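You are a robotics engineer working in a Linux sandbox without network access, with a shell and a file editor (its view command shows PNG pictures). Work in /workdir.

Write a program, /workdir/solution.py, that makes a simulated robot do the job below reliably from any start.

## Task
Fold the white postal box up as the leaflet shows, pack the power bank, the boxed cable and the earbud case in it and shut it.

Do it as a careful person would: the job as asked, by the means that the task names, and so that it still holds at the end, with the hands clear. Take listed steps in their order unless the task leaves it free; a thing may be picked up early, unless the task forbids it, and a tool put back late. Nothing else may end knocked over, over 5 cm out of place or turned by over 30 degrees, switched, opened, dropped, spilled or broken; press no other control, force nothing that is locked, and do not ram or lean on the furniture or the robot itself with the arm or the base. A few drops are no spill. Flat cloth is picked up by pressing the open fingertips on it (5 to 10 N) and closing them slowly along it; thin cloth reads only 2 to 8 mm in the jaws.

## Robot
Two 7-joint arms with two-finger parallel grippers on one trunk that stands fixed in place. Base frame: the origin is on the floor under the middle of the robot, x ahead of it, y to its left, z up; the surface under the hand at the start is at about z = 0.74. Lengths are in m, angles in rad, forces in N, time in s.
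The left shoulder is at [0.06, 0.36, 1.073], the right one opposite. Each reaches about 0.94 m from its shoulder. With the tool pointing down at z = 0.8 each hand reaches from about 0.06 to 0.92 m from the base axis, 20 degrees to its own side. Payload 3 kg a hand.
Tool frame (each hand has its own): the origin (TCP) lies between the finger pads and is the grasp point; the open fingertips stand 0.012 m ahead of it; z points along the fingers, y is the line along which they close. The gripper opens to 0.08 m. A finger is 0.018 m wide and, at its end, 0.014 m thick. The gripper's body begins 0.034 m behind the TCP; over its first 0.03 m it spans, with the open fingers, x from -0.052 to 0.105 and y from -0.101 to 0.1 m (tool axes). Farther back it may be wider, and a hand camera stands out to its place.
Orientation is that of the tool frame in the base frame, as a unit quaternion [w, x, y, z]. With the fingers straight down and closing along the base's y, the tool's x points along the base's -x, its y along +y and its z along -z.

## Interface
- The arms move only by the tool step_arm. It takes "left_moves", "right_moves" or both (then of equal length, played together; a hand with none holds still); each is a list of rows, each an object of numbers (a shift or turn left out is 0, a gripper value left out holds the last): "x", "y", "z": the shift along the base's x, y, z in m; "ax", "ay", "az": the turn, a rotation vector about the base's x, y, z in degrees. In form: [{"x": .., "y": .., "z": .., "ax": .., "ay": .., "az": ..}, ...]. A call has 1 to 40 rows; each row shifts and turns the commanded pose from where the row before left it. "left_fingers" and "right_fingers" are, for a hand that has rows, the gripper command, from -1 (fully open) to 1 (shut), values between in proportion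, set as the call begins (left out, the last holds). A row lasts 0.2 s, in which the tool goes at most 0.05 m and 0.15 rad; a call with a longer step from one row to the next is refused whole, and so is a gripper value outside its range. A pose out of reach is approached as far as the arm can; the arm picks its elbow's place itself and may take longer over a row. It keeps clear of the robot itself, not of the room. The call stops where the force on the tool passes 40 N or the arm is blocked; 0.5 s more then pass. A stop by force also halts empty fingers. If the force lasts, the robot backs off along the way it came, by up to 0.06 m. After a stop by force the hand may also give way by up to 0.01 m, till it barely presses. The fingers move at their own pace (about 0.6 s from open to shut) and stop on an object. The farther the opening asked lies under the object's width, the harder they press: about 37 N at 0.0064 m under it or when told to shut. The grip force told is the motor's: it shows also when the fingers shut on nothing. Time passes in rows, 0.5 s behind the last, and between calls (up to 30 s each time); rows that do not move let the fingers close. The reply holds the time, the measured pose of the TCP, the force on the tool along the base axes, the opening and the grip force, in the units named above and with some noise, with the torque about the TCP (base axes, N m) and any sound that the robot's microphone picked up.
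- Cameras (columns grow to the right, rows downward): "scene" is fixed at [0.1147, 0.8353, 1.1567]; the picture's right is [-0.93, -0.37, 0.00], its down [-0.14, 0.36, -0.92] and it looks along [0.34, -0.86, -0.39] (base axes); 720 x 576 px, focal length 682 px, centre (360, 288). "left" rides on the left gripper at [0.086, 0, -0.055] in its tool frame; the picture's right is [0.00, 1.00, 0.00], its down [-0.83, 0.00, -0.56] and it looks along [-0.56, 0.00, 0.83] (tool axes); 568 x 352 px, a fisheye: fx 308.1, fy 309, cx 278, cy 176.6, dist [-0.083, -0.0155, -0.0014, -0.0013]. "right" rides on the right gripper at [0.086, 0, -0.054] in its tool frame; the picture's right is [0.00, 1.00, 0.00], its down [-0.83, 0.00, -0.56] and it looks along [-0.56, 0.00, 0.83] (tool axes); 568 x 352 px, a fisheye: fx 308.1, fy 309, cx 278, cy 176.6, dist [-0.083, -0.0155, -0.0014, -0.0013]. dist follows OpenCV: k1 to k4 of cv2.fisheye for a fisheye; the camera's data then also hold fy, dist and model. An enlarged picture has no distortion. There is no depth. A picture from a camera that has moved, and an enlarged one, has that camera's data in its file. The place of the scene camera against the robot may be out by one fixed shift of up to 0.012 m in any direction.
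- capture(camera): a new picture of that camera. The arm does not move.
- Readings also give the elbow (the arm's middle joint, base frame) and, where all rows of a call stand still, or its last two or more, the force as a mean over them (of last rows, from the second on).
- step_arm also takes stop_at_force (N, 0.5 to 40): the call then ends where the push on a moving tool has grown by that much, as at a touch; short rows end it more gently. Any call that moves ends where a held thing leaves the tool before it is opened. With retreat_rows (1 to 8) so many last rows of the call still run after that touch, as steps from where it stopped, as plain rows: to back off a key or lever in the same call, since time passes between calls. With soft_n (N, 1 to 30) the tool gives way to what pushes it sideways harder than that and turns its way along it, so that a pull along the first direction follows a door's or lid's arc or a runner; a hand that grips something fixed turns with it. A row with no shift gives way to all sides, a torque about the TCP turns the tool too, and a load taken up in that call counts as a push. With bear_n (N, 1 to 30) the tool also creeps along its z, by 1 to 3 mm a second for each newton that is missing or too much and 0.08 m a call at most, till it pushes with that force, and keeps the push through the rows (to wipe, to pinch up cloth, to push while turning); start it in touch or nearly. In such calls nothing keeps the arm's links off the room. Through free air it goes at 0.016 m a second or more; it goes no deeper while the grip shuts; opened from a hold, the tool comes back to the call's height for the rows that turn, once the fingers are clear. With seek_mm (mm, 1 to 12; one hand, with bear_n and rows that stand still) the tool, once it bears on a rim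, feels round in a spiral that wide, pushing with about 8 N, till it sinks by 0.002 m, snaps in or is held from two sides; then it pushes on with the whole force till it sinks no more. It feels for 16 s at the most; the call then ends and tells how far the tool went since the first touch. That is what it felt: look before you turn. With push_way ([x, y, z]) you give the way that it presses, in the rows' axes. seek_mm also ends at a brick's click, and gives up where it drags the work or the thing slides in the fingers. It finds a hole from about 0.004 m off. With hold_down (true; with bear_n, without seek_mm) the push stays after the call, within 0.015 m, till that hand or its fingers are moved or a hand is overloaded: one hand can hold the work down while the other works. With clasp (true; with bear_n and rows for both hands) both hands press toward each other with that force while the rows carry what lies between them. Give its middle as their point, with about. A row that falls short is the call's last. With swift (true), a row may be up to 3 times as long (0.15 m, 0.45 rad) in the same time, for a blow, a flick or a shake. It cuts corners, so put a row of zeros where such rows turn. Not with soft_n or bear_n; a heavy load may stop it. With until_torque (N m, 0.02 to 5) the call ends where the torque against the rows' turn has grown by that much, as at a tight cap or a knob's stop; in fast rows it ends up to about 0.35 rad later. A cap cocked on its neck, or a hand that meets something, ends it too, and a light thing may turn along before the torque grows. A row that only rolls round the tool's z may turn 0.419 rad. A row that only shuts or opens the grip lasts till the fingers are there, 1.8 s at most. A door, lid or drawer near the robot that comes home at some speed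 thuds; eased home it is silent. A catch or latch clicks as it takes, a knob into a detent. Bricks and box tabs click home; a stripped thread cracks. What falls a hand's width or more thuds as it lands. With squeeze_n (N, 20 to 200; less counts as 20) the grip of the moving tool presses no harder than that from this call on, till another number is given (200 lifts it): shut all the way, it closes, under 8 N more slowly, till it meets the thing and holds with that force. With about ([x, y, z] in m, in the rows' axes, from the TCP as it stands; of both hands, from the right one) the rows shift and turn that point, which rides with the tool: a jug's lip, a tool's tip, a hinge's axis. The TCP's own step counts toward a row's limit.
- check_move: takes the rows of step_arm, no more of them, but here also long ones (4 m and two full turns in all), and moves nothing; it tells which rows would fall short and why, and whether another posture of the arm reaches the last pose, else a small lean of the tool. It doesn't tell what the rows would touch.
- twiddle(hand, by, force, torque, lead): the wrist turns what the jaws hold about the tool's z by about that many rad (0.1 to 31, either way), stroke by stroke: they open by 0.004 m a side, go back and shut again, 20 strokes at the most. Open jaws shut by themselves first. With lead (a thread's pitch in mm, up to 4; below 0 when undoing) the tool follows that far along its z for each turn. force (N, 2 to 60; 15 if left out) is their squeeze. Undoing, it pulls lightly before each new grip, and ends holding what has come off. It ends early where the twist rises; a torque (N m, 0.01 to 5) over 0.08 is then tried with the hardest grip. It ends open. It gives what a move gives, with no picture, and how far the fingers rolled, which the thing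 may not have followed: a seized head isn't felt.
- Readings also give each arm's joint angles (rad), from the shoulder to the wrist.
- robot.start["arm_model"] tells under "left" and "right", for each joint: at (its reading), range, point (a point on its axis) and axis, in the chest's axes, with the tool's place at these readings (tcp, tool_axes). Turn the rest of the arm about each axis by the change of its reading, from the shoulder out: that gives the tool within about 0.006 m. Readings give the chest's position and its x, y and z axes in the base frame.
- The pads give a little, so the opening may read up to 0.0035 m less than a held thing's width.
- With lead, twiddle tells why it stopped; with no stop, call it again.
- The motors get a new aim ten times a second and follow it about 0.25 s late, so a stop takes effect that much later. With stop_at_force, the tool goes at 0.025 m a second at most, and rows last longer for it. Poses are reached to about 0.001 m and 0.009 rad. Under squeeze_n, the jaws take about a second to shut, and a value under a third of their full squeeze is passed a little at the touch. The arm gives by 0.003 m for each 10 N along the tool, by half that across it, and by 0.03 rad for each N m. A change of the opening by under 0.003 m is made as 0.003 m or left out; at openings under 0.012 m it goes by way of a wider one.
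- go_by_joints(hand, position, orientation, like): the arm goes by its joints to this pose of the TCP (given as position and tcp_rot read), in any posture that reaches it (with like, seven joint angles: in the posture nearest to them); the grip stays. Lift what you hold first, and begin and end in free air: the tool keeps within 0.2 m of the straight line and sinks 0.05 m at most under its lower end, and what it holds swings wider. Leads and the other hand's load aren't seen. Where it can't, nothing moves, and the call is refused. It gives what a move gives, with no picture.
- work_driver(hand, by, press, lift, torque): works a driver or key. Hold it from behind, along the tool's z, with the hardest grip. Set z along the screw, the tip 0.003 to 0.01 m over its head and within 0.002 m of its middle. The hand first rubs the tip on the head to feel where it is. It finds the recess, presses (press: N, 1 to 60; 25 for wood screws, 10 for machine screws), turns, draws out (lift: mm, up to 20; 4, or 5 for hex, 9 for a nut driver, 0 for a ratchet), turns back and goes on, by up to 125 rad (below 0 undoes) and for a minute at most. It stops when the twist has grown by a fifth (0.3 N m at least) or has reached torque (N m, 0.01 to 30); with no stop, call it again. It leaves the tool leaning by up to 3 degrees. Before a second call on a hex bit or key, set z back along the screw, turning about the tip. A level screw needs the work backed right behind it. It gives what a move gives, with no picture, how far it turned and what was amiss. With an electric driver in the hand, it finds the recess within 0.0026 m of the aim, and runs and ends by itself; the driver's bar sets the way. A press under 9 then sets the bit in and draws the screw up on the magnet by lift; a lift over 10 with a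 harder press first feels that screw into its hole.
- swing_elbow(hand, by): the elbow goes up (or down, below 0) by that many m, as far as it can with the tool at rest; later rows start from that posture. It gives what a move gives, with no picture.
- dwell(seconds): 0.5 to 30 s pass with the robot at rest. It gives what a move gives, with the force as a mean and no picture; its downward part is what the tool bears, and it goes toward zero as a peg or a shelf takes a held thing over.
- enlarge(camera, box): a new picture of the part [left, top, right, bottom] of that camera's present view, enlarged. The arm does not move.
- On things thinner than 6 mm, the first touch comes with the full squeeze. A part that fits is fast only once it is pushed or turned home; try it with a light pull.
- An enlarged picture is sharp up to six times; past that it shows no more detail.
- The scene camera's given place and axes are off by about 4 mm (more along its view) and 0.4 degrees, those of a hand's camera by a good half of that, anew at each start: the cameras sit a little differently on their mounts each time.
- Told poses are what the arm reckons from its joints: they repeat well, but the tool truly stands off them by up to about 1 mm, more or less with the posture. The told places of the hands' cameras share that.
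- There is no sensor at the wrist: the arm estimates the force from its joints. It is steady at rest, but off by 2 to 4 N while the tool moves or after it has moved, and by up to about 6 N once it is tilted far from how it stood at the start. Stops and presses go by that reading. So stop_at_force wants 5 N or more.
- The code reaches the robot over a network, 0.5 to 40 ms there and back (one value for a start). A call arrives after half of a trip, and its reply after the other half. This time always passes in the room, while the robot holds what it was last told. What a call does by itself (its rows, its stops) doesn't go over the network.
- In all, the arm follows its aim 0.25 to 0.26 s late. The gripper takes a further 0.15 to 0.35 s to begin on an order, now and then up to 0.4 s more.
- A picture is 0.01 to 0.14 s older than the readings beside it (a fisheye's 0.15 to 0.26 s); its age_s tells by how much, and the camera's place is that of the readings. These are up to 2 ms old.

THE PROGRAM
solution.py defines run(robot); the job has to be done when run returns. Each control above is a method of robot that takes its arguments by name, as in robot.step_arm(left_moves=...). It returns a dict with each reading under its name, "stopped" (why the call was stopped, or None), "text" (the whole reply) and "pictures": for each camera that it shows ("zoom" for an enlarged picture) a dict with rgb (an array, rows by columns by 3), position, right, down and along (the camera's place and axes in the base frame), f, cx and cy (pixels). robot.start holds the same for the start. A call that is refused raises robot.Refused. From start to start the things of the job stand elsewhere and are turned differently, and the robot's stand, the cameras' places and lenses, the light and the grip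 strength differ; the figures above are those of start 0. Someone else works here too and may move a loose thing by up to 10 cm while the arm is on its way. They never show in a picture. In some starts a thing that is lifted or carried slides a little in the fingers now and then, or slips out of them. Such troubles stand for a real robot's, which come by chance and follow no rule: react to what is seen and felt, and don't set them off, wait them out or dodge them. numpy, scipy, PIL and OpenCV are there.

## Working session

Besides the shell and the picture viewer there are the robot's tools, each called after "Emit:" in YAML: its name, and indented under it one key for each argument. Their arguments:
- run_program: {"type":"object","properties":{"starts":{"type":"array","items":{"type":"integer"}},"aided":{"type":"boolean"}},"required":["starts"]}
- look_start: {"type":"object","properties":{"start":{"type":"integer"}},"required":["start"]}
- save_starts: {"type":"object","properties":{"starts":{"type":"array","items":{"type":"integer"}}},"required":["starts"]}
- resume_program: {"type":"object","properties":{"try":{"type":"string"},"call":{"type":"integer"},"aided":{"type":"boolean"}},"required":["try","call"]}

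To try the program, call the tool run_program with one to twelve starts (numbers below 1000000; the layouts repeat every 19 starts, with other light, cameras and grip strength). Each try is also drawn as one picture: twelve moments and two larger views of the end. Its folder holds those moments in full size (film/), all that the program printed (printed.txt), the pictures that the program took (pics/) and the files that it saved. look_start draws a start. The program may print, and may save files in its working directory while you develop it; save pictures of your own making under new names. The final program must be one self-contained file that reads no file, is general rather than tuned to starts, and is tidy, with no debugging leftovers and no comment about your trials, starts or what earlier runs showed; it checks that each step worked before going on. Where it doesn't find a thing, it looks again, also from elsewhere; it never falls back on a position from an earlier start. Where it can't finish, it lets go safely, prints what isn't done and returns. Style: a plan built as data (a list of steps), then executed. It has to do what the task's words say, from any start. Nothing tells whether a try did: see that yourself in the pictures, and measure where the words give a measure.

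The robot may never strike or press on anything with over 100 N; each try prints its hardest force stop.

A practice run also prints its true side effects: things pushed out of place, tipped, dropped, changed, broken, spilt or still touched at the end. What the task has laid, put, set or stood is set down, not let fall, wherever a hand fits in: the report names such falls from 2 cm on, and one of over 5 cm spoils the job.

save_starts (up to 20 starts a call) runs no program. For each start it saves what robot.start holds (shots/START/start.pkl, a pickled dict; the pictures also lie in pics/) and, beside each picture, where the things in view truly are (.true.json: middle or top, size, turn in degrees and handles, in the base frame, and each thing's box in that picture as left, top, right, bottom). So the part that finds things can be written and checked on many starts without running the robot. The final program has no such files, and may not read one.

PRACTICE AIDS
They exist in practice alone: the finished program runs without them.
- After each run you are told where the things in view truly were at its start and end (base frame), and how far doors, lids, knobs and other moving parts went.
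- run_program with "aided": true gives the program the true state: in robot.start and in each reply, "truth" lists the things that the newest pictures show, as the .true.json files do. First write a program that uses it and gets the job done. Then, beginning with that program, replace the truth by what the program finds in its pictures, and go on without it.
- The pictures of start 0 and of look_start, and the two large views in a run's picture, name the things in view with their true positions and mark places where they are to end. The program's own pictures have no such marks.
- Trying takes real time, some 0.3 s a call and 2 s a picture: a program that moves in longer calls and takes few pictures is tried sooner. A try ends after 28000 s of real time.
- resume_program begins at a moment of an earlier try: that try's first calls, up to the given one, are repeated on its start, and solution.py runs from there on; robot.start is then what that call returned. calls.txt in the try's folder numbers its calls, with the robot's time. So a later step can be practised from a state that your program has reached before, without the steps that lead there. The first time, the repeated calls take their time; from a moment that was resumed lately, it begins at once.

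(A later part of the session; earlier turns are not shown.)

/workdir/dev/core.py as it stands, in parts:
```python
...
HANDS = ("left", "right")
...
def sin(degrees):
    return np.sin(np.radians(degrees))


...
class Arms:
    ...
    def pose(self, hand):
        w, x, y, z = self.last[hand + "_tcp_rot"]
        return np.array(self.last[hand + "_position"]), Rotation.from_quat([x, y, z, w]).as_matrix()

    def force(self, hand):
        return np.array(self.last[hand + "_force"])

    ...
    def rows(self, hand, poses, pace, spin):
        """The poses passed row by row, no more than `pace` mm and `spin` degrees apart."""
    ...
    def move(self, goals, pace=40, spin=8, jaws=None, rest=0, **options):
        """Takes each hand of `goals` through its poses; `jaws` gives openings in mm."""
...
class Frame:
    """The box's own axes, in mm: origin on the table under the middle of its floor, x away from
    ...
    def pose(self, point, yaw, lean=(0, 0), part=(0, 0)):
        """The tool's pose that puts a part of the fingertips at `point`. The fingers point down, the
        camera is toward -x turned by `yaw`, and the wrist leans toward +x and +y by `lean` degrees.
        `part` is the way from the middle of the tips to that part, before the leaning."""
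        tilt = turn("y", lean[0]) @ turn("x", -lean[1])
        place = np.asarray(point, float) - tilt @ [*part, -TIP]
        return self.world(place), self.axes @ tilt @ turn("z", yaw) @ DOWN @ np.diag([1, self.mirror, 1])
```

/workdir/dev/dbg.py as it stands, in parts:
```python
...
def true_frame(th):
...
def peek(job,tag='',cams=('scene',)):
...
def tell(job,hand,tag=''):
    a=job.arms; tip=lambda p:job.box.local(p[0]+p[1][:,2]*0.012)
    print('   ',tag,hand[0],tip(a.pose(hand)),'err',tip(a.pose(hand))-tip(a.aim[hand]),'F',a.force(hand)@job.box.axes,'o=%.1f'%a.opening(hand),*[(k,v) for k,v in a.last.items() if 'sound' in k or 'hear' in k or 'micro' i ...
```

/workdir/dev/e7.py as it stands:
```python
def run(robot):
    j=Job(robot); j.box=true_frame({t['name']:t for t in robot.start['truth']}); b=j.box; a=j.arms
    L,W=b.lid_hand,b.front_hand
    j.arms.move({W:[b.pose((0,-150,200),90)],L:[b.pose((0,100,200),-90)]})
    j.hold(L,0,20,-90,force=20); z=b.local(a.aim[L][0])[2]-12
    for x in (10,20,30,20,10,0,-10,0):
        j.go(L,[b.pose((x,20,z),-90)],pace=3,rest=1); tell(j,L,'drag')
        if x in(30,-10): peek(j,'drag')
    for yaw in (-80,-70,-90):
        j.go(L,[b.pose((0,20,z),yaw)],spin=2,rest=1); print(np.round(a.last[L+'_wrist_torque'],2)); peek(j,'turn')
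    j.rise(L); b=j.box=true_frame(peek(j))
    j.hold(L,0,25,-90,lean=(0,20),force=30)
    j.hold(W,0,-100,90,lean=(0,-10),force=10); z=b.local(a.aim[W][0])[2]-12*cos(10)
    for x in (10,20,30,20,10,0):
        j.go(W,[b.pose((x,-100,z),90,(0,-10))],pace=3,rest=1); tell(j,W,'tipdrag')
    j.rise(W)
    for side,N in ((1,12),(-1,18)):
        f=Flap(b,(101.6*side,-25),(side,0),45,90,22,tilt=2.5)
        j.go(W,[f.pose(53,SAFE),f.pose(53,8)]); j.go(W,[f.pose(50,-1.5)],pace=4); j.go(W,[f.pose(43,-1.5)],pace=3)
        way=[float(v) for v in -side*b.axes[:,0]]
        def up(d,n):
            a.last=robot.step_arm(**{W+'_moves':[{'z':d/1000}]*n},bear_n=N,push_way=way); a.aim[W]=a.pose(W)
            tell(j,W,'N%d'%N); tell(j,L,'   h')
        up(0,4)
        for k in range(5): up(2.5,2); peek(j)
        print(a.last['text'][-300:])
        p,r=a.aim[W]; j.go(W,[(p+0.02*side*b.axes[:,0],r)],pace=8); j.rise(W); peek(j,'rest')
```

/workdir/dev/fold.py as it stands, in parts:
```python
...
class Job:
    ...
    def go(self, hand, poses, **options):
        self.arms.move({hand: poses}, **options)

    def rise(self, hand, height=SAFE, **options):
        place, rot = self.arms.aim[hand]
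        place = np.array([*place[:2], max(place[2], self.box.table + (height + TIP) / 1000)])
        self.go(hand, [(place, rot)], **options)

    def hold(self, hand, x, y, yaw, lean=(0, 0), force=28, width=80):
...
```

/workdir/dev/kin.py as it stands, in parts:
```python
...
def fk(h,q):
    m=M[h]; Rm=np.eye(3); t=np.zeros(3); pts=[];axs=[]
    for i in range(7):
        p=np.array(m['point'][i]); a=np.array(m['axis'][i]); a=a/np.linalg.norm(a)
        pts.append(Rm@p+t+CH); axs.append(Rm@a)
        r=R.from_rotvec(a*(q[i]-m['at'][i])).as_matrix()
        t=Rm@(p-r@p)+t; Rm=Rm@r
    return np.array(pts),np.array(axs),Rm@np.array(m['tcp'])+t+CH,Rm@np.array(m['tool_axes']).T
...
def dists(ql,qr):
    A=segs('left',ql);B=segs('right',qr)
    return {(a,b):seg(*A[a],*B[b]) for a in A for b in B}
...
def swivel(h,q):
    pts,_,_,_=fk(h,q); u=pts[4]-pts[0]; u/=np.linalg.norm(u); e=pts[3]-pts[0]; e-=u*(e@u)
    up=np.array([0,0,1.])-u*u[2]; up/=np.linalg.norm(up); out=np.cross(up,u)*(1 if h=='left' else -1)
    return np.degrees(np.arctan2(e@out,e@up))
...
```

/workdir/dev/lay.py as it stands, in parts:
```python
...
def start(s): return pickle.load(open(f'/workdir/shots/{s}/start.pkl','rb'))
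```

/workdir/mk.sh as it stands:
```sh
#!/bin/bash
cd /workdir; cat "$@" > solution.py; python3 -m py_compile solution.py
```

Emit:
resume_program:
  try: "015_start5"
  call: 15
  aided: true

```text
start 5: the program ran to its end; ended at 25 s after 6 calls; force stops 1, the hardest at 40 N; side effects: post box is still touched; picture: runs/016_start5/film.png
truly, at the start (base frame, m): white postal box middle [0.451, 0.046, 0.741], turned 2.0 degrees; power bank middle [0.5, 0.49, 0.75], turned 94.0 degrees; white postal box inside top [0.451, 0.047, 0.743], turned 2.0 degrees; boxed cable middle [0.575, -0.237, 0.75], turned 54.0 degrees; earbud case middle [0.457, -0.36, 0.75], turned -166.0 degrees; white postal box right lid wing middle [0.558, 0.246, 0.741], turned to 0.0 degrees (shut 90.0, open 0.0); box leaflet middle [0.844, 0.251, 0.873], turned -95.0 degrees; white postal box inner wall middle [0.457, -0.105, 0.741], turned to 0.0 degrees (shut 90.0, open 0.0); white postal box right back ear middle [0.572, 0.149, 0.741], turned to 0.0 degrees (shut 90.0, open 0.0); white postal box wall top middle [0.456, -0.079, 0.741], turned to -0.0 degrees (shut 90.0, open 0.0); white postal box right front ear middle [0.579, -0.052, 0.741], turned to -0.0 degrees (shut 90.0, open 0.0); white postal box front wall middle [0.455, -0.054, 0.741], turned to -0.0 degrees (shut 90.0, open 0.0); white postal box lid middle [0.444, 0.239, 0.741], turned to 0.0 degrees (shut 90.0, open 0.0); white postal box lid flap middle [0.441, 0.328, 0.741], turned to 0.0 degrees (shut 90.0, open 0.0); white postal box back wall middle [0.448, 0.145, 0.741], turned to -0.0 degrees (shut 90.0, open 0.0); white postal box right side middle [0.575, 0.05, 0.741], turned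 to 0.0 degrees (shut 90.0, open 0.0)
truly, at the end (base frame, m): white postal box middle [0.449, 0.044, 0.742], turned 2.0 degrees; power bank middle [0.5, 0.49, 0.75], turned 94.0 degrees; white postal box inside top [0.449, 0.046, 0.743], turned 2.0 degrees; boxed cable middle [0.575, -0.237, 0.75], turned 54.0 degrees; earbud case middle [0.457, -0.36, 0.75], turned -166.0 degrees; white postal box back wall middle [0.445, 0.143, 0.742], turned to -0.0 degrees (shut 90.0, open 0.0); white postal box front wall middle [0.452, -0.055, 0.742], turned to 0.0 degrees (shut 90.0, open 0.0); white postal box right side middle [0.573, 0.049, 0.742], turned to 0.0 degrees (shut 90.0, open 0.0); white postal box left side middle [0.325, 0.04, 0.742], turned to 0.0 degrees (shut 90.0, open 0.0); white postal box wall top middle [0.453, -0.081, 0.742], turned to -0.0 degrees (shut 90.0, open 0.0); white postal box right back ear middle [0.569, 0.147, 0.742], turned to 0.0 degrees (shut 90.0, open 0.0); white postal box left back ear middle [0.321, 0.138, 0.742], turned to 0.1 degrees (shut 90.0, open 0.0); white postal box inner wall middle [0.454, -0.106, 0.742], turned to -0.0 degrees (shut 90.0, open 0.0); white postal box lid middle [0.442, 0.237, 0.742], turned to 0.0 degrees (shut 90.0, open 0.0); white postal box right front ear middle [0.576, -0.053, 0.742], turned to 0.0 degrees (shut 90.0, open 0.0); white postal box left front ear middle [0.328, -0.062, 0.742], turned to 0.0 degrees (shut 90.0, open 0.0)
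truly, parts that move: white postal box right lid wing turns from 90 (shut) to 0 (open) degrees: 0 at the start, 0 to 0 on the way, 0 at the end; white postal box inner wall turns from 90 (shut) to 0 (open) degrees: 0 at the start, 0 to 0 on the way, -0 at the end; white postal box right back ear turns from 90 (shut) to 0 (open) degrees: 0 at the start, 0 to 0 on the way, 0 at the end; white postal box wall top turns from 90 (shut) to 0 (open) degrees: -0 at the start, -0 to -0 on the way, -0 at the end; white postal box right front ear turns from 90 (shut) to 0 (open) degrees: -0 at the start, -0 to -0 on the way, 0 at the end; white postal box front wall turns from 90 (shut) to 0 (open) degrees: -0 at the start, -0 to -0 on the way, 0 at the end; white postal box lid turns from 90 (shut) to 0 (open) degrees: 0 at the start, 0 to 0 on the way, 0 at the end; white postal box lid flap turns from 90 (shut) to 0 (open) degrees: 0 at the start, 0 to 0 on the way, 0 at the end
clock: 20.6
left_position: [0.4487, 0.064, 0.7553]
left_tcp_rot: [0.0, 0.694, 0.72, 0.0]
left_force: [-7.9, 2.0, 17.9]
left_wrist_torque: [-0.13, -0.01, 0.15]
left_opening: 0.0799
left_grasp_force: 0.0
left_joint angles: [0.422, 0.506, 0.176, 2.379, -0.316, 0.276, -0.653]
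left_elbow: [0.259, 0.2551, 1.3101]
right_position: [0.4563, -0.1053, 0.9519]
right_tcp_rot: [0.001, 0.719, -0.695, -0.001]
right_force: [-0.5, 0.8, -2.1]
right_wrist_torque: [-0.06, 0.07, -0.07]
right_opening: 0.0799
right_grasp_force: 0.1
right_joint angles: [0.389, -0.047, 0.182, 2.464, 0.014, 0.723, -1.045]
right_elbow: [0.1161, -0.3209, 1.3921]
left joints allow a turn about the tool's z of: [3.491, -3.665]
chest position: [-0.0003, 0.0, 1.0729]
chest axes: [[1.0, 0.0, 0.0004], [0.0, 1.0, 0.0], [-0.0004, 0.0, 1.0]]
     l [-1.5 18.4  3.6] err [ 0.2 -0.1  0.3] F [-0.6  0.9  0.1] o=79.9
[0.419, 0.504, 0.18, 2.377, -0.314, 0.279, -0.653] [-0.04, -0.11, -0.01] stopped in row 1 (left hand): the force on the tool passed its limit at 40 N (the readings are from after the stop); the commanded pose is now the measured one
     l [-1.3 18.8  3.5] err [0.3 0.3 0.2] F [-0.1  2.4  0.6] o=79.9
[0.428, 0.504, 0.171, 2.379, -0.305, 0.278, -0.625] [-0.23, -0.1, 0.22] None
     l [-1.3 18.8  3.5] err [0.3 0.3 0.2] F [-0.9  1.  -1. ] o=79.9
[0.436, 0.503, 0.166, 2.381, -0.295, 0.276, -0.595] [-0.07, -0.07, 0.2] None
     l [-1.6 18.6  3.6] err [0.1 0.1 0.3] F [-0.6  1.6 -0.4] o=79.9
[0.443, 0.503, 0.161, 2.381, -0.286, 0.274, -0.571] [-0.34, 0.0, 0.29] None
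     l [-1.6 18.6  3.6] err [0.1 0.1 0.3] F [-0.   1.7  0. ] o=79.9
[0.45, 0.503, 0.155, 2.381, -0.274, 0.274, -0.541] [-0.29, -0.06, 0.21] None
  ##  t=24 (array([-2.1, -1.5,  2. ]), 2.0, 0)
```

```bash
cd /workdir && cat > dev/e8.py <<'EOF'

def run(robot):
    j=Job(robot); j.box=Frame(0.451,0.0456,2.0); b=j.box; a=j.arms
    L,W=b.lid_hand,b.front_hand
    def st(rows,**k):
        a.last=robot.step_arm(left_moves=rows,**k); tell(j,L,str(rows[0])+str(len(rows))); print('      ',np.round(a.last['left_joint angles'],3).tolist(),a.last['left_wrist_torque'],(a.last['stopped'] or '')[:80])
    st([{}]); st([{'az':0.2}]); st([{'az':0.5}]); st([{'az':1}]); st([{'az':1,'x':0.0001}]); st([{'az':1,'x':0.0001}]*3)
    st([{'z':0.02}]); st([{'az':2}]*3,stop_at_force=8)
EOF
./mk.sh dev/core.py dev/dbg.py dev/fold.py dev/e8.py
```

```text
(no output)
```

Emit:
resume_program:
  try: "015_start5"
  call: 15

```text
start 5: the program ran to its end; ended at 27 s after 8 calls; force stops 0; side effects: none; picture: runs/017_start5/film.png
truly, at the start (base frame, m): white postal box middle [0.451, 0.046, 0.741], turned 2.0 degrees; power bank middle [0.5, 0.49, 0.75], turned 94.0 degrees; white postal box inside top [0.451, 0.047, 0.743], turned 2.0 degrees; boxed cable middle [0.575, -0.237, 0.75], turned 54.0 degrees; earbud case middle [0.457, -0.36, 0.75], turned -166.0 degrees; white postal box right lid wing middle [0.558, 0.246, 0.741], turned to 0.0 degrees (shut 90.0, open 0.0); box leaflet middle [0.844, 0.251, 0.873], turned -95.0 degrees; white postal box inner wall middle [0.457, -0.105, 0.741], turned to 0.0 degrees (shut 90.0, open 0.0); white postal box right back ear middle [0.572, 0.149, 0.741], turned to 0.0 degrees (shut 90.0, open 0.0); white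 postal box wall top middle [0.456, -0.079, 0.741], turned to -0.0 degrees (shut 90.0, open 0.0); white postal box right front ear middle [0.579, -0.052, 0.741], turned to -0.0 degrees (shut 90.0, open 0.0); white postal box front wall middle [0.455, -0.054, 0.741], turned to -0.0 degrees (shut 90.0, open 0.0); white postal box lid middle [0.444, 0.239, 0.741], turned to 0.0 degrees (shut 90.0, open 0.0); white postal box lid flap middle [0.441, 0.328, 0.741], turned to 0.0 degrees (shut 90.0, open 0.0); white postal box back wall middle [0.448, 0.145, 0.741], turned to -0.0 degrees (shut 90.0, open 0.0); white postal box right side middle [0.575, 0.05, 0.741], turned to 0.0 degrees (shut 90.0, open 0.0)
truly, at the end (base frame, m): white postal box middle [0.45, 0.043, 0.742], turned 3.0 degrees; power bank middle [0.5, 0.49, 0.75], turned 94.0 degrees; white postal box inside top [0.449, 0.045, 0.743], turned 3.0 degrees; boxed cable middle [0.575, -0.237, 0.75], turned 54.0 degrees; earbud case middle [0.457, -0.36, 0.75], turned -166.0 degrees; white postal box back wall middle [0.445, 0.142, 0.742], turned to -0.0 degrees (shut 90.0, open 0.0); white postal box front wall middle [0.454, -0.056, 0.742], turned to 0.0 degrees (shut 90.0, open 0.0); white postal box right side middle [0.574, 0.049, 0.742], turned to 0.0 degrees (shut 90.0, open 0.0); white postal box left side middle [0.326, 0.037, 0.742], turned to 0.0 degrees (shut 90.0, open 0.0); white postal box right back ear middle [0.569, 0.148, 0.742], turned to 0.0 degrees (shut 90.0, open 0.0); white postal box left back ear middle [0.321, 0.136, 0.742], turned to 0.1 degrees (shut 90.0, open 0.0); white postal box wall top middle [0.455, -0.082, 0.742], turned to -0.0 degrees (shut 90.0, open 0.0); white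 postal box lid middle [0.441, 0.236, 0.742], turned to 0.0 degrees (shut 90.0, open 0.0); white postal box inner wall middle [0.457, -0.107, 0.742], turned to -0.0 degrees (shut 90.0, open 0.0); white postal box right front ear middle [0.578, -0.053, 0.742], turned to 0.0 degrees (shut 90.0, open 0.0); white postal box left front ear middle [0.33, -0.064, 0.742], turned to 0.0 degrees (shut 90.0, open 0.0)
truly, parts that move: white postal box right lid wing turns from 90 (shut) to 0 (open) degrees: 0 at the start, 0 to 0 on the way, 0 at the end; white postal box inner wall turns from 90 (shut) to 0 (open) degrees: 0 at the start, 0 to 0 on the way, -0 at the end; white postal box right back ear turns from 90 (shut) to 0 (open) degrees: 0 at the start, 0 to 0 on the way, 0 at the end; white postal box wall top turns from 90 (shut) to 0 (open) degrees: -0 at the start, -0 to -0 on the way, -0 at the end; white postal box right front ear turns from 90 (shut) to 0 (open) degrees: -0 at the start, -0 to -0 on the way, 0 at the end; white postal box front wall turns from 90 (shut) to 0 (open) degrees: -0 at the start, -0 to -0 on the way, 0 at the end; white postal box lid turns from 90 (shut) to 0 (open) degrees: 0 at the start, 0 to 0 on the way, 0 at the end; white postal box lid flap turns from 90 (shut) to 0 (open) degrees: 0 at the start, 0 to 0 on the way, 0 at the end
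    {}1 l [-1.7 18.5  3.3] err [0. 0. 0.] F [-7.5  2.2 17.7] o=79.9
       [0.422, 0.506, 0.176, 2.379, -0.316, 0.276, -0.653] [-0.14, 0.01, 0.13] 
    {'az': 0.2}1 l [-1.6 18.5  3.3] err [ 0.1 -0.   0. ] F [-7.4  2.1 17.8] o=79.9
       [0.422, 0.506, 0.176, 2.379, -0.316, 0.276, -0.653] [-0.15, 0.02, 0.14] 
    {'az': 0.5}1 l [-1.2 18.3  3.3] err [ 0.5 -0.2  0. ] F [-7.6  1.5 14.7] o=79.9
       [0.419, 0.506, 0.178, 2.377, -0.314, 0.276, -0.653] [-0.26, -0.05, -0.03] 
    {'az': 1}1 l [-0.8 18.3  3.4] err [ 0.9 -0.2  0.1] F [-5.4  1.8 13.6] o=79.9
       [0.421, 0.508, 0.176, 2.377, -0.311, 0.274, -0.644] [-0.2, 0.01, -0.19] 
    {'az': 1, 'x': 0.0001}1 l [-0.2 17.9  3.5] err [ 1.5 -0.5  0.2] F [-6.1  2.6 16.4] o=79.9
       [0.421, 0.508, 0.176, 2.377, -0.307, 0.272, -0.639] [-0.08, 0.06, -0.32] 
    {'az': 1, 'x': 0.0001}3 l [ 1.2 18.9  3.2] err [ 2.8  0.5 -0.1] F [-3.4  3.9 16.1] o=79.9
       [0.431, 0.508, 0.166, 2.375, -0.291, 0.272, -0.6] [-0.33, 0.04, -0.52] 
    {'z': 0.02}1 l [ 0.3 19.8 16.1] err [ 1.9  1.3 12.8] F [0.1 1.  0. ] o=79.9
       [0.419, 0.468, 0.183, 2.391, -0.271, 0.3, -0.593] [-0.23, 0.07, 0.17] 
    {'az': 2}3 l [-0.2 19.6 16.2] err [ 1.4  1.1 12.9] F [-0.5  2.3 -0.2] o=79.9
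       [0.443, 0.464, 0.164, 2.393, -0.243, 0.297, -0.508] [-0.26, 0.12, -0.06]
```

```bash
cd /workdir && python3 - <<'EOF'
s=open('dev/e7.py').read()
i=s.index("    j.arms.move({W:"); k=s.index("    j.rise(L); b=j.box")
s=s[:i]+s[k:]
s=s.replace("true_frame({t['name']:t for t in robot.start['truth']})","Frame(0.451,0.0456,2.0)").replace("true_frame(peek(j))","true_frame(peek(j,'',('left','right','scene')))")
open('dev/e7.py','w').write(s)
EOF
./mk.sh dev/core.py dev/dbg.py dev/fold.py dev/e7.py
```

```text
(no output)
```

Emit:
resume_program:
  try: "015_start5"
  call: 15
  aided: true

```text
start 5: the program crashed; ended at 24 s after 5 calls; force stops 1, the hardest at 40 N; side effects: none; picture: runs/018_start5/film.png
truly, at the start (base frame, m): white postal box middle [0.451, 0.046, 0.741], turned 2.0 degrees; power bank middle [0.5, 0.49, 0.75], turned 94.0 degrees; white postal box inside top [0.451, 0.047, 0.743], turned 2.0 degrees; boxed cable middle [0.575, -0.237, 0.75], turned 54.0 degrees; earbud case middle [0.457, -0.36, 0.75], turned -166.0 degrees; white postal box right lid wing middle [0.558, 0.246, 0.741], turned to 0.0 degrees (shut 90.0, open 0.0); box leaflet middle [0.844, 0.251, 0.873], turned -95.0 degrees; white postal box inner wall middle [0.457, -0.105, 0.741], turned to 0.0 degrees (shut 90.0, open 0.0); white postal box right back ear middle [0.572, 0.149, 0.741], turned to 0.0 degrees (shut 90.0, open 0.0); white postal box wall top middle [0.456, -0.079, 0.741], turned to -0.0 degrees (shut 90.0, open 0.0); white postal box right front ear middle [0.579, -0.052, 0.741], turned to -0.0 degrees (shut 90.0, open 0.0); white postal box front wall middle [0.455, -0.054, 0.741], turned to -0.0 degrees (shut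 90.0, open 0.0); white postal box lid middle [0.444, 0.239, 0.741], turned to 0.0 degrees (shut 90.0, open 0.0); white postal box lid flap middle [0.441, 0.328, 0.741], turned to 0.0 degrees (shut 90.0, open 0.0); white postal box back wall middle [0.448, 0.145, 0.741], turned to -0.0 degrees (shut 90.0, open 0.0); white postal box right side middle [0.575, 0.05, 0.741], turned to 0.0 degrees (shut 90.0, open 0.0)
truly, at the end (base frame, m): white postal box middle [0.448, 0.043, 0.742], turned 2.0 degrees; power bank middle [0.5, 0.49, 0.75], turned 94.0 degrees; white postal box inside top [0.447, 0.045, 0.743], turned 2.0 degrees; boxed cable middle [0.575, -0.237, 0.75], turned 54.0 degrees; earbud case middle [0.457, -0.36, 0.75], turned -166.0 degrees; white postal box back wall middle [0.444, 0.143, 0.742], turned to 0.0 degrees (shut 90.0, open 0.0); white postal box right side middle [0.572, 0.047, 0.742], turned to 0.0 degrees (shut 90.0, open 0.0); white postal box left side middle [0.323, 0.04, 0.742], turned to 0.0 degrees (shut 90.0, open 0.0); white postal box front wall middle [0.451, -0.056, 0.742], turned to 0.0 degrees (shut 90.0, open 0.0); white postal box right back ear middle [0.568, 0.146, 0.742], turned to 0.0 degrees (shut 90.0, open 0.0); white postal box left back ear middle [0.321, 0.138, 0.742], turned to 0.1 degrees (shut 90.0, open 0.0); white postal box wall top middle [0.451, -0.082, 0.742], turned to 0.0 degrees (shut 90.0, open 0.0); white postal box lid middle [0.442, 0.237, 0.742], turned to -0.0 degrees (shut 90.0, open 0.0); white postal box right front ear middle [0.575, -0.054, 0.742], turned to 0.0 degrees (shut 90.0, open 0.0); white postal box inner wall middle [0.452, -0.107, 0.742], turned to -0.0 degrees (shut 90.0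, open 0.0); white postal box left front ear middle [0.327, -0.062, 0.742], turned to 0.0 degrees (shut 90.0, open 0.0)
truly, parts that move: white postal box right lid wing turns from 90 (shut) to 0 (open) degrees: 0 at the start, 0 to 0 on the way, 0 at the end; white postal box inner wall turns from 90 (shut) to 0 (open) degrees: 0 at the start, 0 to 0 on the way, -0 at the end; white postal box right back ear turns from 90 (shut) to 0 (open) degrees: 0 at the start, 0 to 0 on the way, 0 at the end; white postal box wall top turns from 90 (shut) to 0 (open) degrees: -0 at the start, -0 to -0 on the way, 0 at the end; white postal box right front ear turns from 90 (shut) to 0 (open) degrees: -0 at the start, -0 to -0 on the way, 0 at the end; white postal box front wall turns from 90 (shut) to 0 (open) degrees: -0 at the start, -0 to -0 on the way, 0 at the end; white postal box lid turns from 90 (shut) to 0 (open) degrees: 0 at the start, 0 to 0 on the way, -0 at the end; white postal box lid flap turns from 90 (shut) to 0 (open) degrees: 0 at the start, 0 to 0 on the way, 0 at the end
  ##  t=22 (array([-3.1, -2.5,  2. ]), 2.0, 0) 
Traceback (most recent call last):
  File "solution.py", line 260, in run
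    j.hold(L,0,25,-90,lean=(0,20),force=30)
    ~~~~~~^^^^^^^^^^^^^^^^^^^^^^^^^^^^^^^^^
  File "solution.py", line 171, in hold
    self.go(hand, [pose((x, y, SAFE), yaw, lean), pose((x, y, 11), yaw, lean)], jaws={hand: width})
    ~~~~~~~^^^^^^^^^^^^^^^^^^^^^^^^^^^^^^^^^^^^^^^^^^^^^^^^^^^^^^^^^^^^^^^^^^^^^^^^^^^^^^^^^^^^^^^^
  File "solution.py", line 162, in go
    self.arms.move({hand: poses}, **options)
    ~~~~~~~~~~~~~~^^^^^^^^^^^^^^^^^^^^^^^^^^
  File "solution.py", line 84, in move
    raise Failed("the arm stopped: %s" % trouble)
<run_path>.Failed: the arm stopped: stopped in row 6 (left hand): the force on the tool passed its limit at 40 N (the readings are from after the stop); the commanded pose is now the measured one
```

```bash
cd /workdir && cat >> dev/dbg.py <<'EOF'
def resync(job,hands=HANDS,dz=0.03):
    a=job.arms; a.last=job.robot.step_arm(**{h+'_moves':[{'z':dz/3}]*3+[{}]*2 for h in hands})
    a.aim.update({h:a.pose(h) for h in hands})
EOF
sed -i 's/    j.rise(L); b=j.box/    resync(j); j.rise(L); b=j.box/' dev/e7.py; ./mk.sh dev/core.py dev/dbg.py dev/fold.py dev/e7.py
```

```text
(no output)
```

Emit:
resume_program:
  try: "015_start5"
  call: 15
  aided: true

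```text
start 5: the program crashed; ended at 35 s after 13 calls; force stops 1, the hardest at 40 N; side effects: post box is still touched; post box front is still touched; picture: runs/019_start5/film.png
truly, at the start (base frame, m): white postal box middle [0.451, 0.046, 0.741], turned 2.0 degrees; power bank middle [0.5, 0.49, 0.75], turned 94.0 degrees; white postal box inside top [0.451, 0.047, 0.743], turned 2.0 degrees; boxed cable middle [0.575, -0.237, 0.75], turned 54.0 degrees; earbud case middle [0.457, -0.36, 0.75], turned -166.0 degrees; white postal box right lid wing middle [0.558, 0.246, 0.741], turned to 0.0 degrees (shut 90.0, open 0.0); box leaflet middle [0.844, 0.251, 0.873], turned -95.0 degrees; white postal box inner wall middle [0.457, -0.105, 0.741], turned to 0.0 degrees (shut 90.0, open 0.0); white postal box right back ear middle [0.572, 0.149, 0.741], turned to 0.0 degrees (shut 90.0, open 0.0); white postal box wall top middle [0.456, -0.079, 0.741], turned to -0.0 degrees (shut 90.0, open 0.0); white postal box right front ear middle [0.579, -0.052, 0.741], turned to -0.0 degrees (shut 90.0, open 0.0); white postal box front wall middle [0.455, -0.054, 0.741], turned to -0.0 degrees (shut 90.0, open 0.0); white postal box lid middle [0.444, 0.239, 0.741], turned to 0.0 degrees (shut 90.0, open 0.0); white postal box lid flap middle [0.441, 0.328, 0.741], turned to 0.0 degrees (shut 90.0, open 0.0); white postal box back wall middle [0.448, 0.145, 0.741], turned to -0.0 degrees (shut 90.0, open 0.0); white postal box right side middle [0.575, 0.05, 0.741], turned to 0.0 degrees (shut 90.0, open 0.0)
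truly, at the end (base frame, m): white postal box middle [0.45, 0.044, 0.741], turned 2.0 degrees; power bank middle [0.5, 0.49, 0.75], turned 94.0 degrees; white postal box inside top [0.45, 0.046, 0.743], turned 2.0 degrees; boxed cable middle [0.575, -0.237, 0.75], turned 54.0 degrees; earbud case middle [0.457, -0.36, 0.75], turned -166.0 degrees; white postal box front wall middle [0.453, -0.055, 0.741], turned to -0.0 degrees (shut 90.0, open 0.0); white postal box wall top middle [0.454, -0.081, 0.742], turned to 0.2 degrees (shut 90.0, open 0.0); white postal box inner wall middle [0.455, -0.106, 0.742], turned to -0.0 degrees (shut 90.0, open 0.0); white postal box back wall middle [0.446, 0.143, 0.741], turned to -0.0 degrees (shut 90.0, open 0.0); white postal box right front ear middle [0.577, -0.053, 0.742], turned to 0.0 degrees (shut 90.0, open 0.0); white postal box left side middle [0.326, 0.04, 0.742], turned to 0.0 degrees (shut 90.0, open 0.0); white postal box right side middle [0.574, 0.048, 0.742], turned to 0.0 degrees (shut 90.0, open 0.0); white postal box left front ear middle [0.329, -0.062, 0.742], turned to 0.0 degrees (shut 90.0, open 0.0); white postal box left back ear middle [0.322, 0.138, 0.742], turned to 0.1 degrees (shut 90.0, open 0.0); white postal box right back ear middle [0.57, 0.147, 0.742], turned to 0.0 degrees (shut 90.0, open 0.0); white postal box lid middle [0.443, 0.237, 0.741], turned to 0.0 degrees (shut 90.0, open 0.0)
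truly, parts that move: white postal box right lid wing turns from 90 (shut) to 0 (open) degrees: 0 at the start, 0 to 0 on the way, 0 at the end; white postal box inner wall turns from 90 (shut) to 0 (open) degrees: 0 at the start, 0 to 0 on the way, -0 at the end; white postal box right back ear turns from 90 (shut) to 0 (open) degrees: 0 at the start, 0 to 0 on the way, 0 at the end; white postal box wall top turns from 90 (shut) to 0 (open) degrees: -0 at the start, -0 to 0.2 on the way, 0.2 at the end; white postal box right front ear turns from 90 (shut) to 0 (open) degrees: -0 at the start, -0 to -0 on the way, 0 at the end; white postal box front wall turns from 90 (shut) to 0 (open) degrees: -0 at the start, -0 to -0 on the way, -0 at the end; white postal box lid turns from 90 (shut) to 0 (open) degrees: 0 at the start, 0 to 0 on the way, 0 at the end; white postal box lid flap turns from 90 (shut) to 0 (open) degrees: 0 at the start, 0 to 0 on the way, 0 at the end
  ##  t=23 (array([-3.1, -1.5,  2. ]), 2.0, 0) 
    hold l [ 0.3 25.1  6. ] err [ 0.3  0.1 10.3] F [-6.   3.8 28.4] o=79.9
    hold r [ -0.3 -99.8   4.7] err [-0.3  0.2  3.4] F [-3.2 -1.1  7.5] o=79.9
    tipdrag r [   8.2 -100.1    4.7] err [-1.8 -0.1  3.4] F [-6.5  0.1 10.5] o=79.9
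Traceback (most recent call last):
  File "solution.py", line 266, in run
    j.go(W,[b.pose((x,-100,z),90,(0,-10))],pace=3,rest=1); tell(j,W,'tipdrag')
    ~~~~^^^^^^^^^^^^^^^^^^^^^^^^^^^^^^^^^^^^^^^^^^^^^^^^^
  File "solution.py", line 165, in go
    self.arms.move({hand: poses}, **options)
    ~~~~~~~~~~~~~~^^^^^^^^^^^^^^^^^^^^^^^^^^
  File "solution.py", line 84, in move
    raise Failed("the arm stopped: %s" % trouble)
<run_path>.Failed: the arm stopped: stopped in row 5 (right hand): the force on the tool passed its limit at 40 N (the readings are from after the stop); the commanded pose is now the measured one
```

```bash
cd /workdir && python3 - <<'EOF'
s=open('dev/e7.py').read()
i=s.index("    j.hold(W,0,-100"); k=s.index("    for side,N in")
s=s[:i]+'''    for y,z0,lean in ((-100,2.8,-10),(-100,2.8,0),(-200,0,-10)):
      for pace in (1.5,3,8):
        z=z0+8.5*abs(sin(lean))-3; out=[]
        j.go(W,[b.pose((0,y,30),90,(0,lean))])
        for x0,x in ((0,15),(15,30),(30,15),(15,0)):
            j.go(W,[b.pose((x0,y,z),90,(0,lean))],pace=4)
            try: j.go(W,[b.pose((x,y,z),90,(0,lean))],pace=pace); out.append((a.force(W)@b.axes).round(1).tolist())
            except Failed as e: out.append(str(e)[17:90])
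        print(y,lean,pace,out); j.rise(W,30)
    j.rise(W); peek(j)
'''+s[k:]
open('dev/e7.py','w').write(s)
EOF
./mk.sh dev/core.py dev/dbg.py dev/fold.py dev/e7.py
```

```text
(no output)
```

Emit:
resume_program:
  try: "015_start5"
  call: 15
  aided: true

```text
start 5: the program crashed; ended at 116 s after 75 calls; force stops 3, the hardest at 40 N; side effects: post box is still touched; picture: runs/020_start5/film.png
truly, at the start (base frame, m): white postal box middle [0.451, 0.046, 0.741], turned 2.0 degrees; power bank middle [0.5, 0.49, 0.75], turned 94.0 degrees; white postal box inside top [0.451, 0.047, 0.743], turned 2.0 degrees; boxed cable middle [0.575, -0.237, 0.75], turned 54.0 degrees; earbud case middle [0.457, -0.36, 0.75], turned -166.0 degrees; white postal box right lid wing middle [0.558, 0.246, 0.741], turned to 0.0 degrees (shut 90.0, open 0.0); box leaflet middle [0.844, 0.251, 0.873], turned -95.0 degrees; white postal box inner wall middle [0.457, -0.105, 0.741], turned to 0.0 degrees (shut 90.0, open 0.0); white postal box right back ear middle [0.572, 0.149, 0.741], turned to 0.0 degrees (shut 90.0, open 0.0); white postal box wall top middle [0.456, -0.079, 0.741], turned to -0.0 degrees (shut 90.0, open 0.0); white postal box right front ear middle [0.579, -0.052, 0.741], turned to -0.0 degrees (shut 90.0, open 0.0); white postal box front wall middle [0.455, -0.054, 0.741], turned to -0.0 degrees (shut 90.0, open 0.0); white postal box lid middle [0.444, 0.239, 0.741], turned to 0.0 degrees (shut 90.0, open 0.0); white postal box lid flap middle [0.441, 0.328, 0.741], turned to 0.0 degrees (shut 90.0, open 0.0); white postal box back wall middle [0.448, 0.145, 0.741], turned to -0.0 degrees (shut 90.0, open 0.0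); white postal box right side middle [0.575, 0.05, 0.741], turned to 0.0 degrees (shut 90.0, open 0.0)
truly, at the end (base frame, m): white postal box middle [0.448, 0.041, 0.741], turned 1.0 degrees; power bank middle [0.5, 0.49, 0.75], turned 94.0 degrees; white postal box inside top [0.448, 0.043, 0.743], turned 1.0 degrees; boxed cable middle [0.575, -0.237, 0.75], turned 54.0 degrees; earbud case middle [0.457, -0.36, 0.75], turned -166.0 degrees; white postal box inner wall middle [0.45, -0.11, 0.742], turned to -0.0 degrees (shut 90.0, open 0.0); white postal box back wall middle [0.447, 0.14, 0.741], turned to -0.0 degrees (shut 90.0, open 0.0); white postal box wall top middle [0.45, -0.084, 0.742], turned to 0.3 degrees (shut 90.0, open 0.0); white postal box front wall middle [0.449, -0.058, 0.742], turned to 0.0 degrees (shut 90.0, open 0.0); white postal box right side middle [0.573, 0.042, 0.742], turned to 0.0 degrees (shut 90.0, open 0.0); white postal box left side middle [0.324, 0.04, 0.742], turned to 0.0 degrees (shut 90.0, open 0.0); white postal box right front ear middle [0.573, -0.06, 0.742], turned to 0.0 degrees (shut 90.0, open 0.0); white postal box right back ear middle [0.571, 0.141, 0.742], turned to 0.0 degrees (shut 90.0, open 0.0); white postal box left back ear middle [0.324, 0.138, 0.742], turned to 0.1 degrees (shut 90.0, open 0.0); white postal box lid middle [0.446, 0.234, 0.741], turned to 0.0 degrees (shut 90.0, open 0.0); white postal box left front ear middle [0.325, -0.062, 0.742], turned to 0.0 degrees (shut 90.0, open 0.0)
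truly, parts that move: white postal box right lid wing turns from 90 (shut) to 0 (open) degrees: 0 at the start, 0 to 0 on the way, 0 at the end; white postal box inner wall turns from 90 (shut) to 0 (open) degrees: 0 at the start, 0 to 0 on the way, -0 at the end; white postal box right back ear turns from 90 (shut) to 0 (open) degrees: 0 at the start, 0 to 0 on the way, 0 at the end; white postal box wall top turns from 90 (shut) to 0 (open) degrees: -0 at the start, -0 to 0.3 on the way, 0.3 at the end; white postal box right front ear turns from 90 (shut) to 0 (open) degrees: -0 at the start, -0 to -0 on the way, 0 at the end; white postal box front wall turns from 90 (shut) to 0 (open) degrees: -0 at the start, -0 to -0 on the way, 0 at the end; white postal box lid turns from 90 (shut) to 0 (open) degrees: 0 at the start, 0 to 0 on the way, 0 at the end; white postal box lid flap turns from 90 (shut) to 0 (open) degrees: 0 at the start, 0 to 0 on the way, 0 at the end
  ##  t=23 (array([-3.1, -1.5,  2. ]), 2.0, 0) 
    hold l [ 0.5 25.1  6. ] err [ 0.5  0.1 10.7] F [-7.   3.6 27.5] o=79.9
-100 -10 1.5 [[-8.6, 0.9, 11.7], [-9.5, -1.1, 9.8], [7.7, 0.9, 7.2], [7.6, -1.9, 7.6]]
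-100 -10 3 [[-9.0, -0.9, 12.1], [-9.1, -0.7, 10.5], [6.4, 0.4, 8.3], [7.4, -0.1, 5.0]]
-100 -10 8 ['stopped in row 2 (right hand): the force on the tool passed its limit at ', [-6.8, 1.9, 11.0], [3.7, -1.1, 8.1], [4.1, 0.9, 6.9]]
-100 0 1.5 [[-5.7, 0.6, 9.9], [-5.7, -0.3, 9.6], [4.6, 0.1, 7.7], [4.6, -0.7, 9.1]]
-100 0 3 [[-4.1, -0.3, 7.1], [-5.6, 0.9, 8.8], [5.7, -0.9, 6.7], [3.5, -2.1, 7.1]]
-100 0 8 [[-5.6, 1.6, 8.3], [-4.6, 0.4, 8.5], [4.6, -0.5, 8.1], [5.2, -0.6, 8.7]]
Traceback (most recent call last):
  File "solution.py", line 269, in run
    j.go(W,[b.pose((x0,y,z),90,(0,lean))],pace=4)
    ~~~~^^^^^^^^^^^^^^^^^^^^^^^^^^^^^^^^^^^^^^^^^
  File "solution.py", line 165, in go
    self.arms.move({hand: poses}, **options)
    ~~~~~~~~~~~~~~^^^^^^^^^^^^^^^^^^^^^^^^^^
  File "solution.py", line 84, in move
    raise Failed("the arm stopped: %s" % trouble)
<run_path>.Failed: the arm stopped: stopped in row 4 (right hand): the force on the tool passed its limit at 40 N (the readings are from after the stop); the commanded pose is now the measured one
```

```bash
cd /workdir && python3 - <<'EOF'
s=open('dev/e7.py').read()
i=s.index("    for y,z0,lean in"); k=s.index("    for side,N in")
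s=s[:i]+s[k:]
s=s.replace("f.pose(50,-1.5)],pace=4); j.go(W,[f.pose(43,-1.5)],pace=3)","f.pose(49,-1)],pace=4); j.go(W,[f.pose(43,-1)],pace=2); tell(j,W,'in')")
s=s.replace("for k in range(5): up(2.5,2); peek(j)","for k in range(4): up(3,3); peek(j)").replace("        print(a.last['text'][-300:])\n","").replace("((1,12),(-1,18))","((1,12),(-1,16))")
open('dev/e7.py','w').write(s)
EOF
./mk.sh dev/core.py dev/dbg.py dev/fold.py dev/e7.py
```

```text
(no output)
```

Emit:
resume_program:
  try: "015_start5"
  call: 15
  aided: true

```text
start 5: the program crashed; ended at 44 s after 25 calls; force stops 0; side effects: post box is still touched; picture: runs/021_start5/film.png
truly, at the start (base frame, m): white postal box middle [0.451, 0.046, 0.741], turned 2.0 degrees; power bank middle [0.5, 0.49, 0.75], turned 94.0 degrees; white postal box inside top [0.451, 0.047, 0.743], turned 2.0 degrees; boxed cable middle [0.575, -0.237, 0.75], turned 54.0 degrees; earbud case middle [0.457, -0.36, 0.75], turned -166.0 degrees; white postal box right lid wing middle [0.558, 0.246, 0.741], turned to 0.0 degrees (shut 90.0, open 0.0); box leaflet middle [0.844, 0.251, 0.873], turned -95.0 degrees; white postal box inner wall middle [0.457, -0.105, 0.741], turned to 0.0 degrees (shut 90.0, open 0.0); white postal box right back ear middle [0.572, 0.149, 0.741], turned to 0.0 degrees (shut 90.0, open 0.0); white postal box wall top middle [0.456, -0.079, 0.741], turned to -0.0 degrees (shut 90.0, open 0.0); white postal box right front ear middle [0.579, -0.052, 0.741], turned to -0.0 degrees (shut 90.0, open 0.0); white postal box front wall middle [0.455, -0.054, 0.741], turned to -0.0 degrees (shut 90.0, open 0.0); white postal box lid middle [0.444, 0.239, 0.741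], turned to 0.0 degrees (shut 90.0, open 0.0); white postal box lid flap middle [0.441, 0.328, 0.741], turned to 0.0 degrees (shut 90.0, open 0.0); white postal box back wall middle [0.448, 0.145, 0.741], turned to -0.0 degrees (shut 90.0, open 0.0); white postal box right side middle [0.575, 0.05, 0.741], turned to 0.0 degrees (shut 90.0, open 0.0)
truly, at the end (base frame, m): white postal box middle [0.448, 0.043, 0.741], turned 1.0 degrees; power bank middle [0.5, 0.49, 0.75], turned 94.0 degrees; white postal box inside top [0.448, 0.045, 0.743], turned 1.0 degrees; boxed cable middle [0.575, -0.237, 0.75], turned 54.0 degrees; earbud case middle [0.457, -0.36, 0.75], turned -166.0 degrees; white postal box back wall middle [0.446, 0.143, 0.741], turned to 0.0 degrees (shut 90.0, open 0.0); white postal box right side middle [0.573, 0.046, 0.743], turned to 2.8 degrees (shut 90.0, open 0.0); white postal box left side middle [0.324, 0.04, 0.742], turned to 0.0 degrees (shut 90.0, open 0.0); white postal box front wall middle [0.451, -0.056, 0.742], turned to 0.0 degrees (shut 90.0, open 0.0); white postal box right back ear middle [0.57, 0.145, 0.743], turned to 0.0 degrees (shut 90.0, open 0.0); white postal box left back ear middle [0.322, 0.139, 0.742], turned to 0.1 degrees (shut 90.0, open 0.0); white postal box wall top middle [0.452, -0.082, 0.742], turned to -0.0 degrees (shut 90.0, open 0.0); white postal box lid middle [0.444, 0.237, 0.741], turned to -0.0 degrees (shut 90.0, open 0.0); white postal box inner wall middle [0.452, -0.107, 0.742], turned to -0.0 degrees (shut 90.0, open 0.0); white postal box left front ear middle [0.327, -0.061, 0.742], turned to 0.0 degrees (shut 90.0, open 0.0); white postal box right front ear middle [0.575, -0.055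, 0.743], turned to 0.0 degrees (shut 90.0, open 0.0)
truly, parts that move: white postal box right lid wing turns from 90 (shut) to 0 (open) degrees: 0 at the start, 0 to 0 on the way, 0 at the end; white postal box inner wall turns from 90 (shut) to 0 (open) degrees: 0 at the start, 0 to 0 on the way, -0 at the end; white postal box right back ear turns from 90 (shut) to 0 (open) degrees: 0 at the start, 0 to 0 on the way, 0 at the end; white postal box wall top turns from 90 (shut) to 0 (open) degrees: -0 at the start, -0 to -0 on the way, -0 at the end; white postal box right front ear turns from 90 (shut) to 0 (open) degrees: -0 at the start, -0 to -0 on the way, 0 at the end; white postal box front wall turns from 90 (shut) to 0 (open) degrees: -0 at the start, -0 to -0 on the way, 0 at the end; white postal box lid turns from 90 (shut) to 0 (open) degrees: 0 at the start, 0 to 0 on the way, -0 at the end; white postal box lid flap turns from 90 (shut) to 0 (open) degrees: 0 at the start, 0 to 0 on the way, 0 at the end
  ##  t=23 (array([-3.1, -1.5,  2. ]), 2.0, 0) 
    hold l [ 0.3 25.1  6. ] err [ 0.3  0.1 10.3] F [-6.   3.8 28.4] o=79.9
    in r [106.8 -17.9   5.4] err [ 2.  -0.8  1.5] F [5.4 2.4 2.3] o=79.9
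    N12 r [106.2 -18.2   5.6] err [0. 0. 0.] F [10.8  2.1  1.5] o=79.9
       h l [ 0.3 24.9  6. ] err [ 0.3 -0.1 10.3] F [-6.2  3.1 28.5] o=79.9
    N12 r [105.7 -18.6  13.5] err [0. 0. 0.] F [11.2  2.1 -2.7] o=79.9
       h l [ 0.2 24.8  5.9] err [ 0.2 -0.2 10.2] F [-6.4  3.1 28.6] o=79.9
  ##  t=36 (array([-0.3,  0.4,  1. ]), 2.0, 0) rside=10
    N12 r [ 99.7 -17.7  21.8] err [0. 0. 0.] F [ 0.7  1.3 -1.7] o=79.9
       h l [ 0.2 24.7  6. ] err [ 0.2 -0.3 10.3] F [-5.6  2.9 27.9] o=79.9
  ##  t=37 (array([-0.4, -0.6,  1. ]), 1.0, 0) rside=3
    N12 r [ 90.2 -17.8  30.6] err [0. 0. 0.] F [-0.9 -0.9 -0.8] o=79.9
       h l [ 0.2 24.7  6. ] err [ 0.2 -0.3 10.3] F [-5.5  2.4 27.1] o=79.9
  ##  t=39 (array([-0.4, -0.6,  1. ]), 1.0, 0) rside=3
    N12 r [ 76.7 -17.8  39.4] err [0. 0. 0.] F [ 2.1 -0.4 -1.2] o=79.9
       h l [ 0.3 24.7  6. ] err [ 0.3 -0.3 10.3] F [-5.6  3.  28. ] o=79.9
  ##  t=40 (array([-0.4, -0.6,  1. ]), 1.0, 0) rside=3
  ## rest t=43 (array([-0.4, -0.6,  1. ]), 1.0, 0) rside=3
Traceback (most recent call last):
  File "solution.py", line 266, in run
    j.go(W,[f.pose(53,SAFE),f.pose(53,8)]); j.go(W,[f.pose(49,-1)],pace=4); j.go(W,[f.pose(43,-1)],pace=2); tell(j,W,'in')
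    ~~~~^^^^^^^^^^^^^^^^^^^^^^^^^^^^^^^^^^
  File "solution.py", line 165, in go
    self.arms.move({hand: poses}, **options)
    ~~~~~~~~~~~~~~^^^^^^^^^^^^^^^^^^^^^^^^^^
  File "solution.py", line 84, in move
    raise Failed("the arm stopped: %s" % trouble)
<run_path>.Failed: the arm stopped: row 4 (row 4: the arm would meet the other arm; short by 0.024 m and 0.0 rad)
```

```bash
cd /workdir && cat > dev/e8.py <<'EOF'

def run(robot):
    j=Job(robot); a=j.arms
    print(a.last['left_joint angles'],a.last['right_joint angles'],a.last['right_position'])
    print([l for l in a.last['text'].split('\n') if 'reach' in l])
    robot.enlarge(camera='scene',box=[150,0,650,400])
EOF
./mk.sh dev/core.py dev/dbg.py dev/fold.py dev/e8.py; cat runs/021_start5/calls.txt | tail -n 3
```

```text
38 42.8 s step_arm
39 42.9 s capture
40 44.2 s step_arm
```

Emit:
resume_program:
  try: "021_start5"
  call: 40

```text
start 5: the program ran to its end; ended at 44 s after 1 calls; force stops 0; side effects: post box is still touched; picture: runs/022_start5/film.png
truly, at the start (base frame, m): white postal box middle [0.451, 0.046, 0.741], turned 2.0 degrees; power bank middle [0.5, 0.49, 0.75], turned 94.0 degrees; white postal box inside top [0.451, 0.047, 0.743], turned 2.0 degrees; boxed cable middle [0.575, -0.237, 0.75], turned 54.0 degrees; earbud case middle [0.457, -0.36, 0.75], turned -166.0 degrees; white postal box right lid wing middle [0.558, 0.246, 0.741], turned to 0.0 degrees (shut 90.0, open 0.0); box leaflet middle [0.844, 0.251, 0.873], turned -95.0 degrees; white postal box inner wall middle [0.457, -0.105, 0.741], turned to 0.0 degrees (shut 90.0, open 0.0); white postal box right back ear middle [0.572, 0.149, 0.741], turned to 0.0 degrees (shut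 90.0, open 0.0); white postal box wall top middle [0.456, -0.079, 0.741], turned to -0.0 degrees (shut 90.0, open 0.0); white postal box right front ear middle [0.579, -0.052, 0.741], turned to -0.0 degrees (shut 90.0, open 0.0); white postal box front wall middle [0.455, -0.054, 0.741], turned to -0.0 degrees (shut 90.0, open 0.0); white postal box lid middle [0.444, 0.239, 0.741], turned to 0.0 degrees (shut 90.0, open 0.0); white postal box lid flap middle [0.441, 0.328, 0.741], turned to 0.0 degrees (shut 90.0, open 0.0); white postal box back wall middle [0.448, 0.145, 0.741], turned to -0.0 degrees (shut 90.0, open 0.0); white postal box right side middle [0.575, 0.05, 0.741], turned to 0.0 degrees (shut 90.0, open 0.0)
truly, at the end (base frame, m): white postal box middle [0.448, 0.043, 0.741], turned 1.0 degrees; power bank middle [0.5, 0.49, 0.75], turned 94.0 degrees; white postal box inside top [0.448, 0.045, 0.743], turned 1.0 degrees; white postal box back wall middle [0.446, 0.143, 0.741], turned to 0.0 degrees (shut 90.0, open 0.0); white postal box right side middle [0.573, 0.046, 0.743], turned to 2.8 degrees (shut 90.0, open 0.0); white postal box left side middle [0.324, 0.04, 0.742], turned to 0.0 degrees (shut 90.0, open 0.0); white postal box front wall middle [0.451, -0.056, 0.742], turned to 0.0 degrees (shut 90.0, open 0.0); white postal box right back ear middle [0.57, 0.145, 0.743], turned to 0.0 degrees (shut 90.0, open 0.0); white postal box left back ear middle [0.322, 0.139, 0.742], turned to 0.1 degrees (shut 90.0, open 0.0); white postal box wall top middle [0.452, -0.082, 0.742], turned to -0.0 degrees (shut 90.0, open 0.0); white postal box lid middle [0.444, 0.237, 0.741], turned to -0.0 degrees (shut 90.0, open 0.0); white postal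 box inner wall middle [0.452, -0.107, 0.742], turned to -0.0 degrees (shut 90.0, open 0.0); white postal box left front ear middle [0.327, -0.061, 0.742], turned to 0.0 degrees (shut 90.0, open 0.0); white postal box right front ear middle [0.575, -0.055, 0.743], turned to 0.0 degrees (shut 90.0, open 0.0); white postal box right lid wing middle [0.558, 0.242, 0.742], turned to 0.0 degrees (shut 90.0, open 0.0); white postal box left lid wing middle [0.33, 0.237, 0.742], turned to 0.0 degrees (shut 90.0, open 0.0)
truly, parts that move: white postal box right lid wing turns from 90 (shut) to 0 (open) degrees: 0 at the start, 0 to 0 on the way, 0 at the end; white postal box inner wall turns from 90 (shut) to 0 (open) degrees: 0 at the start, 0 to 0 on the way, -0 at the end; white postal box right back ear turns from 90 (shut) to 0 (open) degrees: 0 at the start, 0 to 0 on the way, 0 at the end; white postal box wall top turns from 90 (shut) to 0 (open) degrees: -0 at the start, -0 to -0 on the way, -0 at the end; white postal box right front ear turns from 90 (shut) to 0 (open) degrees: -0 at the start, -0 to -0 on the way, 0 at the end; white postal box front wall turns from 90 (shut) to 0 (open) degrees: -0 at the start, -0 to -0 on the way, 0 at the end; white postal box lid turns from 90 (shut) to 0 (open) degrees: 0 at the start, 0 to 0 on the way, -0 at the end; white postal box lid flap turns from 90 (shut) to 0 (open) degrees: 0 at the start, 0 to 0 on the way, 0 at the end
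[0.005, 0.585, 0.599, 2.478, 0.517, -0.021, -1.573] [-0.04, 0.37, 0.791, 2.452, 0.216, 0.185, -1.129] [0.4294, 0.0207, 0.8637]
['right hand out of reach, approached as far as the arm can: row 4 (row 4: the arm would meet the other arm; short by 0.024 m and 0.0 rad)']
```

```bash
cd /workdir && python3 - <<'EOF'
import sys; sys.path.insert(0,'dev')
from kin import *
np.set_printoptions(precision=3,suppress=True,linewidth=200)
ql=[0.005, 0.585, 0.599, 2.478, 0.517, -0.021, -1.573];qr=[-0.04, 0.37, 0.791, 2.452, 0.216, 0.185, -1.129]
d=dists(ql,qr);print([(a+'-'+b,int(1000*d[a,b])) for a,b in sorted(d,key=d.get)[:6]],swivel('left',ql),swivel('right',qr))
print(fk('left',ql)[0][3:],fk('right',qr)[0][3:])
EOF
ls runs/022_start5/pics
```

```text
[('w6-hand', 125), ('l7-hand', 128), ('hand-hand', 143), ('fore-hand', 150), ('w6-l7', 151), ('l7-l7', 159)] 19.120813835038746 14.959888029442197
[[0.291 0.312 1.299]
 [0.359 0.142 0.951]
 [0.359 0.142 0.951]
 [0.448 0.107 0.851]] [[ 0.231 -0.308  1.347]
 [ 0.353 -0.094  1.041]
 [ 0.353 -0.094  1.041]
 [ 0.43  -0.016  0.956]]
051_zoom.json
051_zoom.png
```

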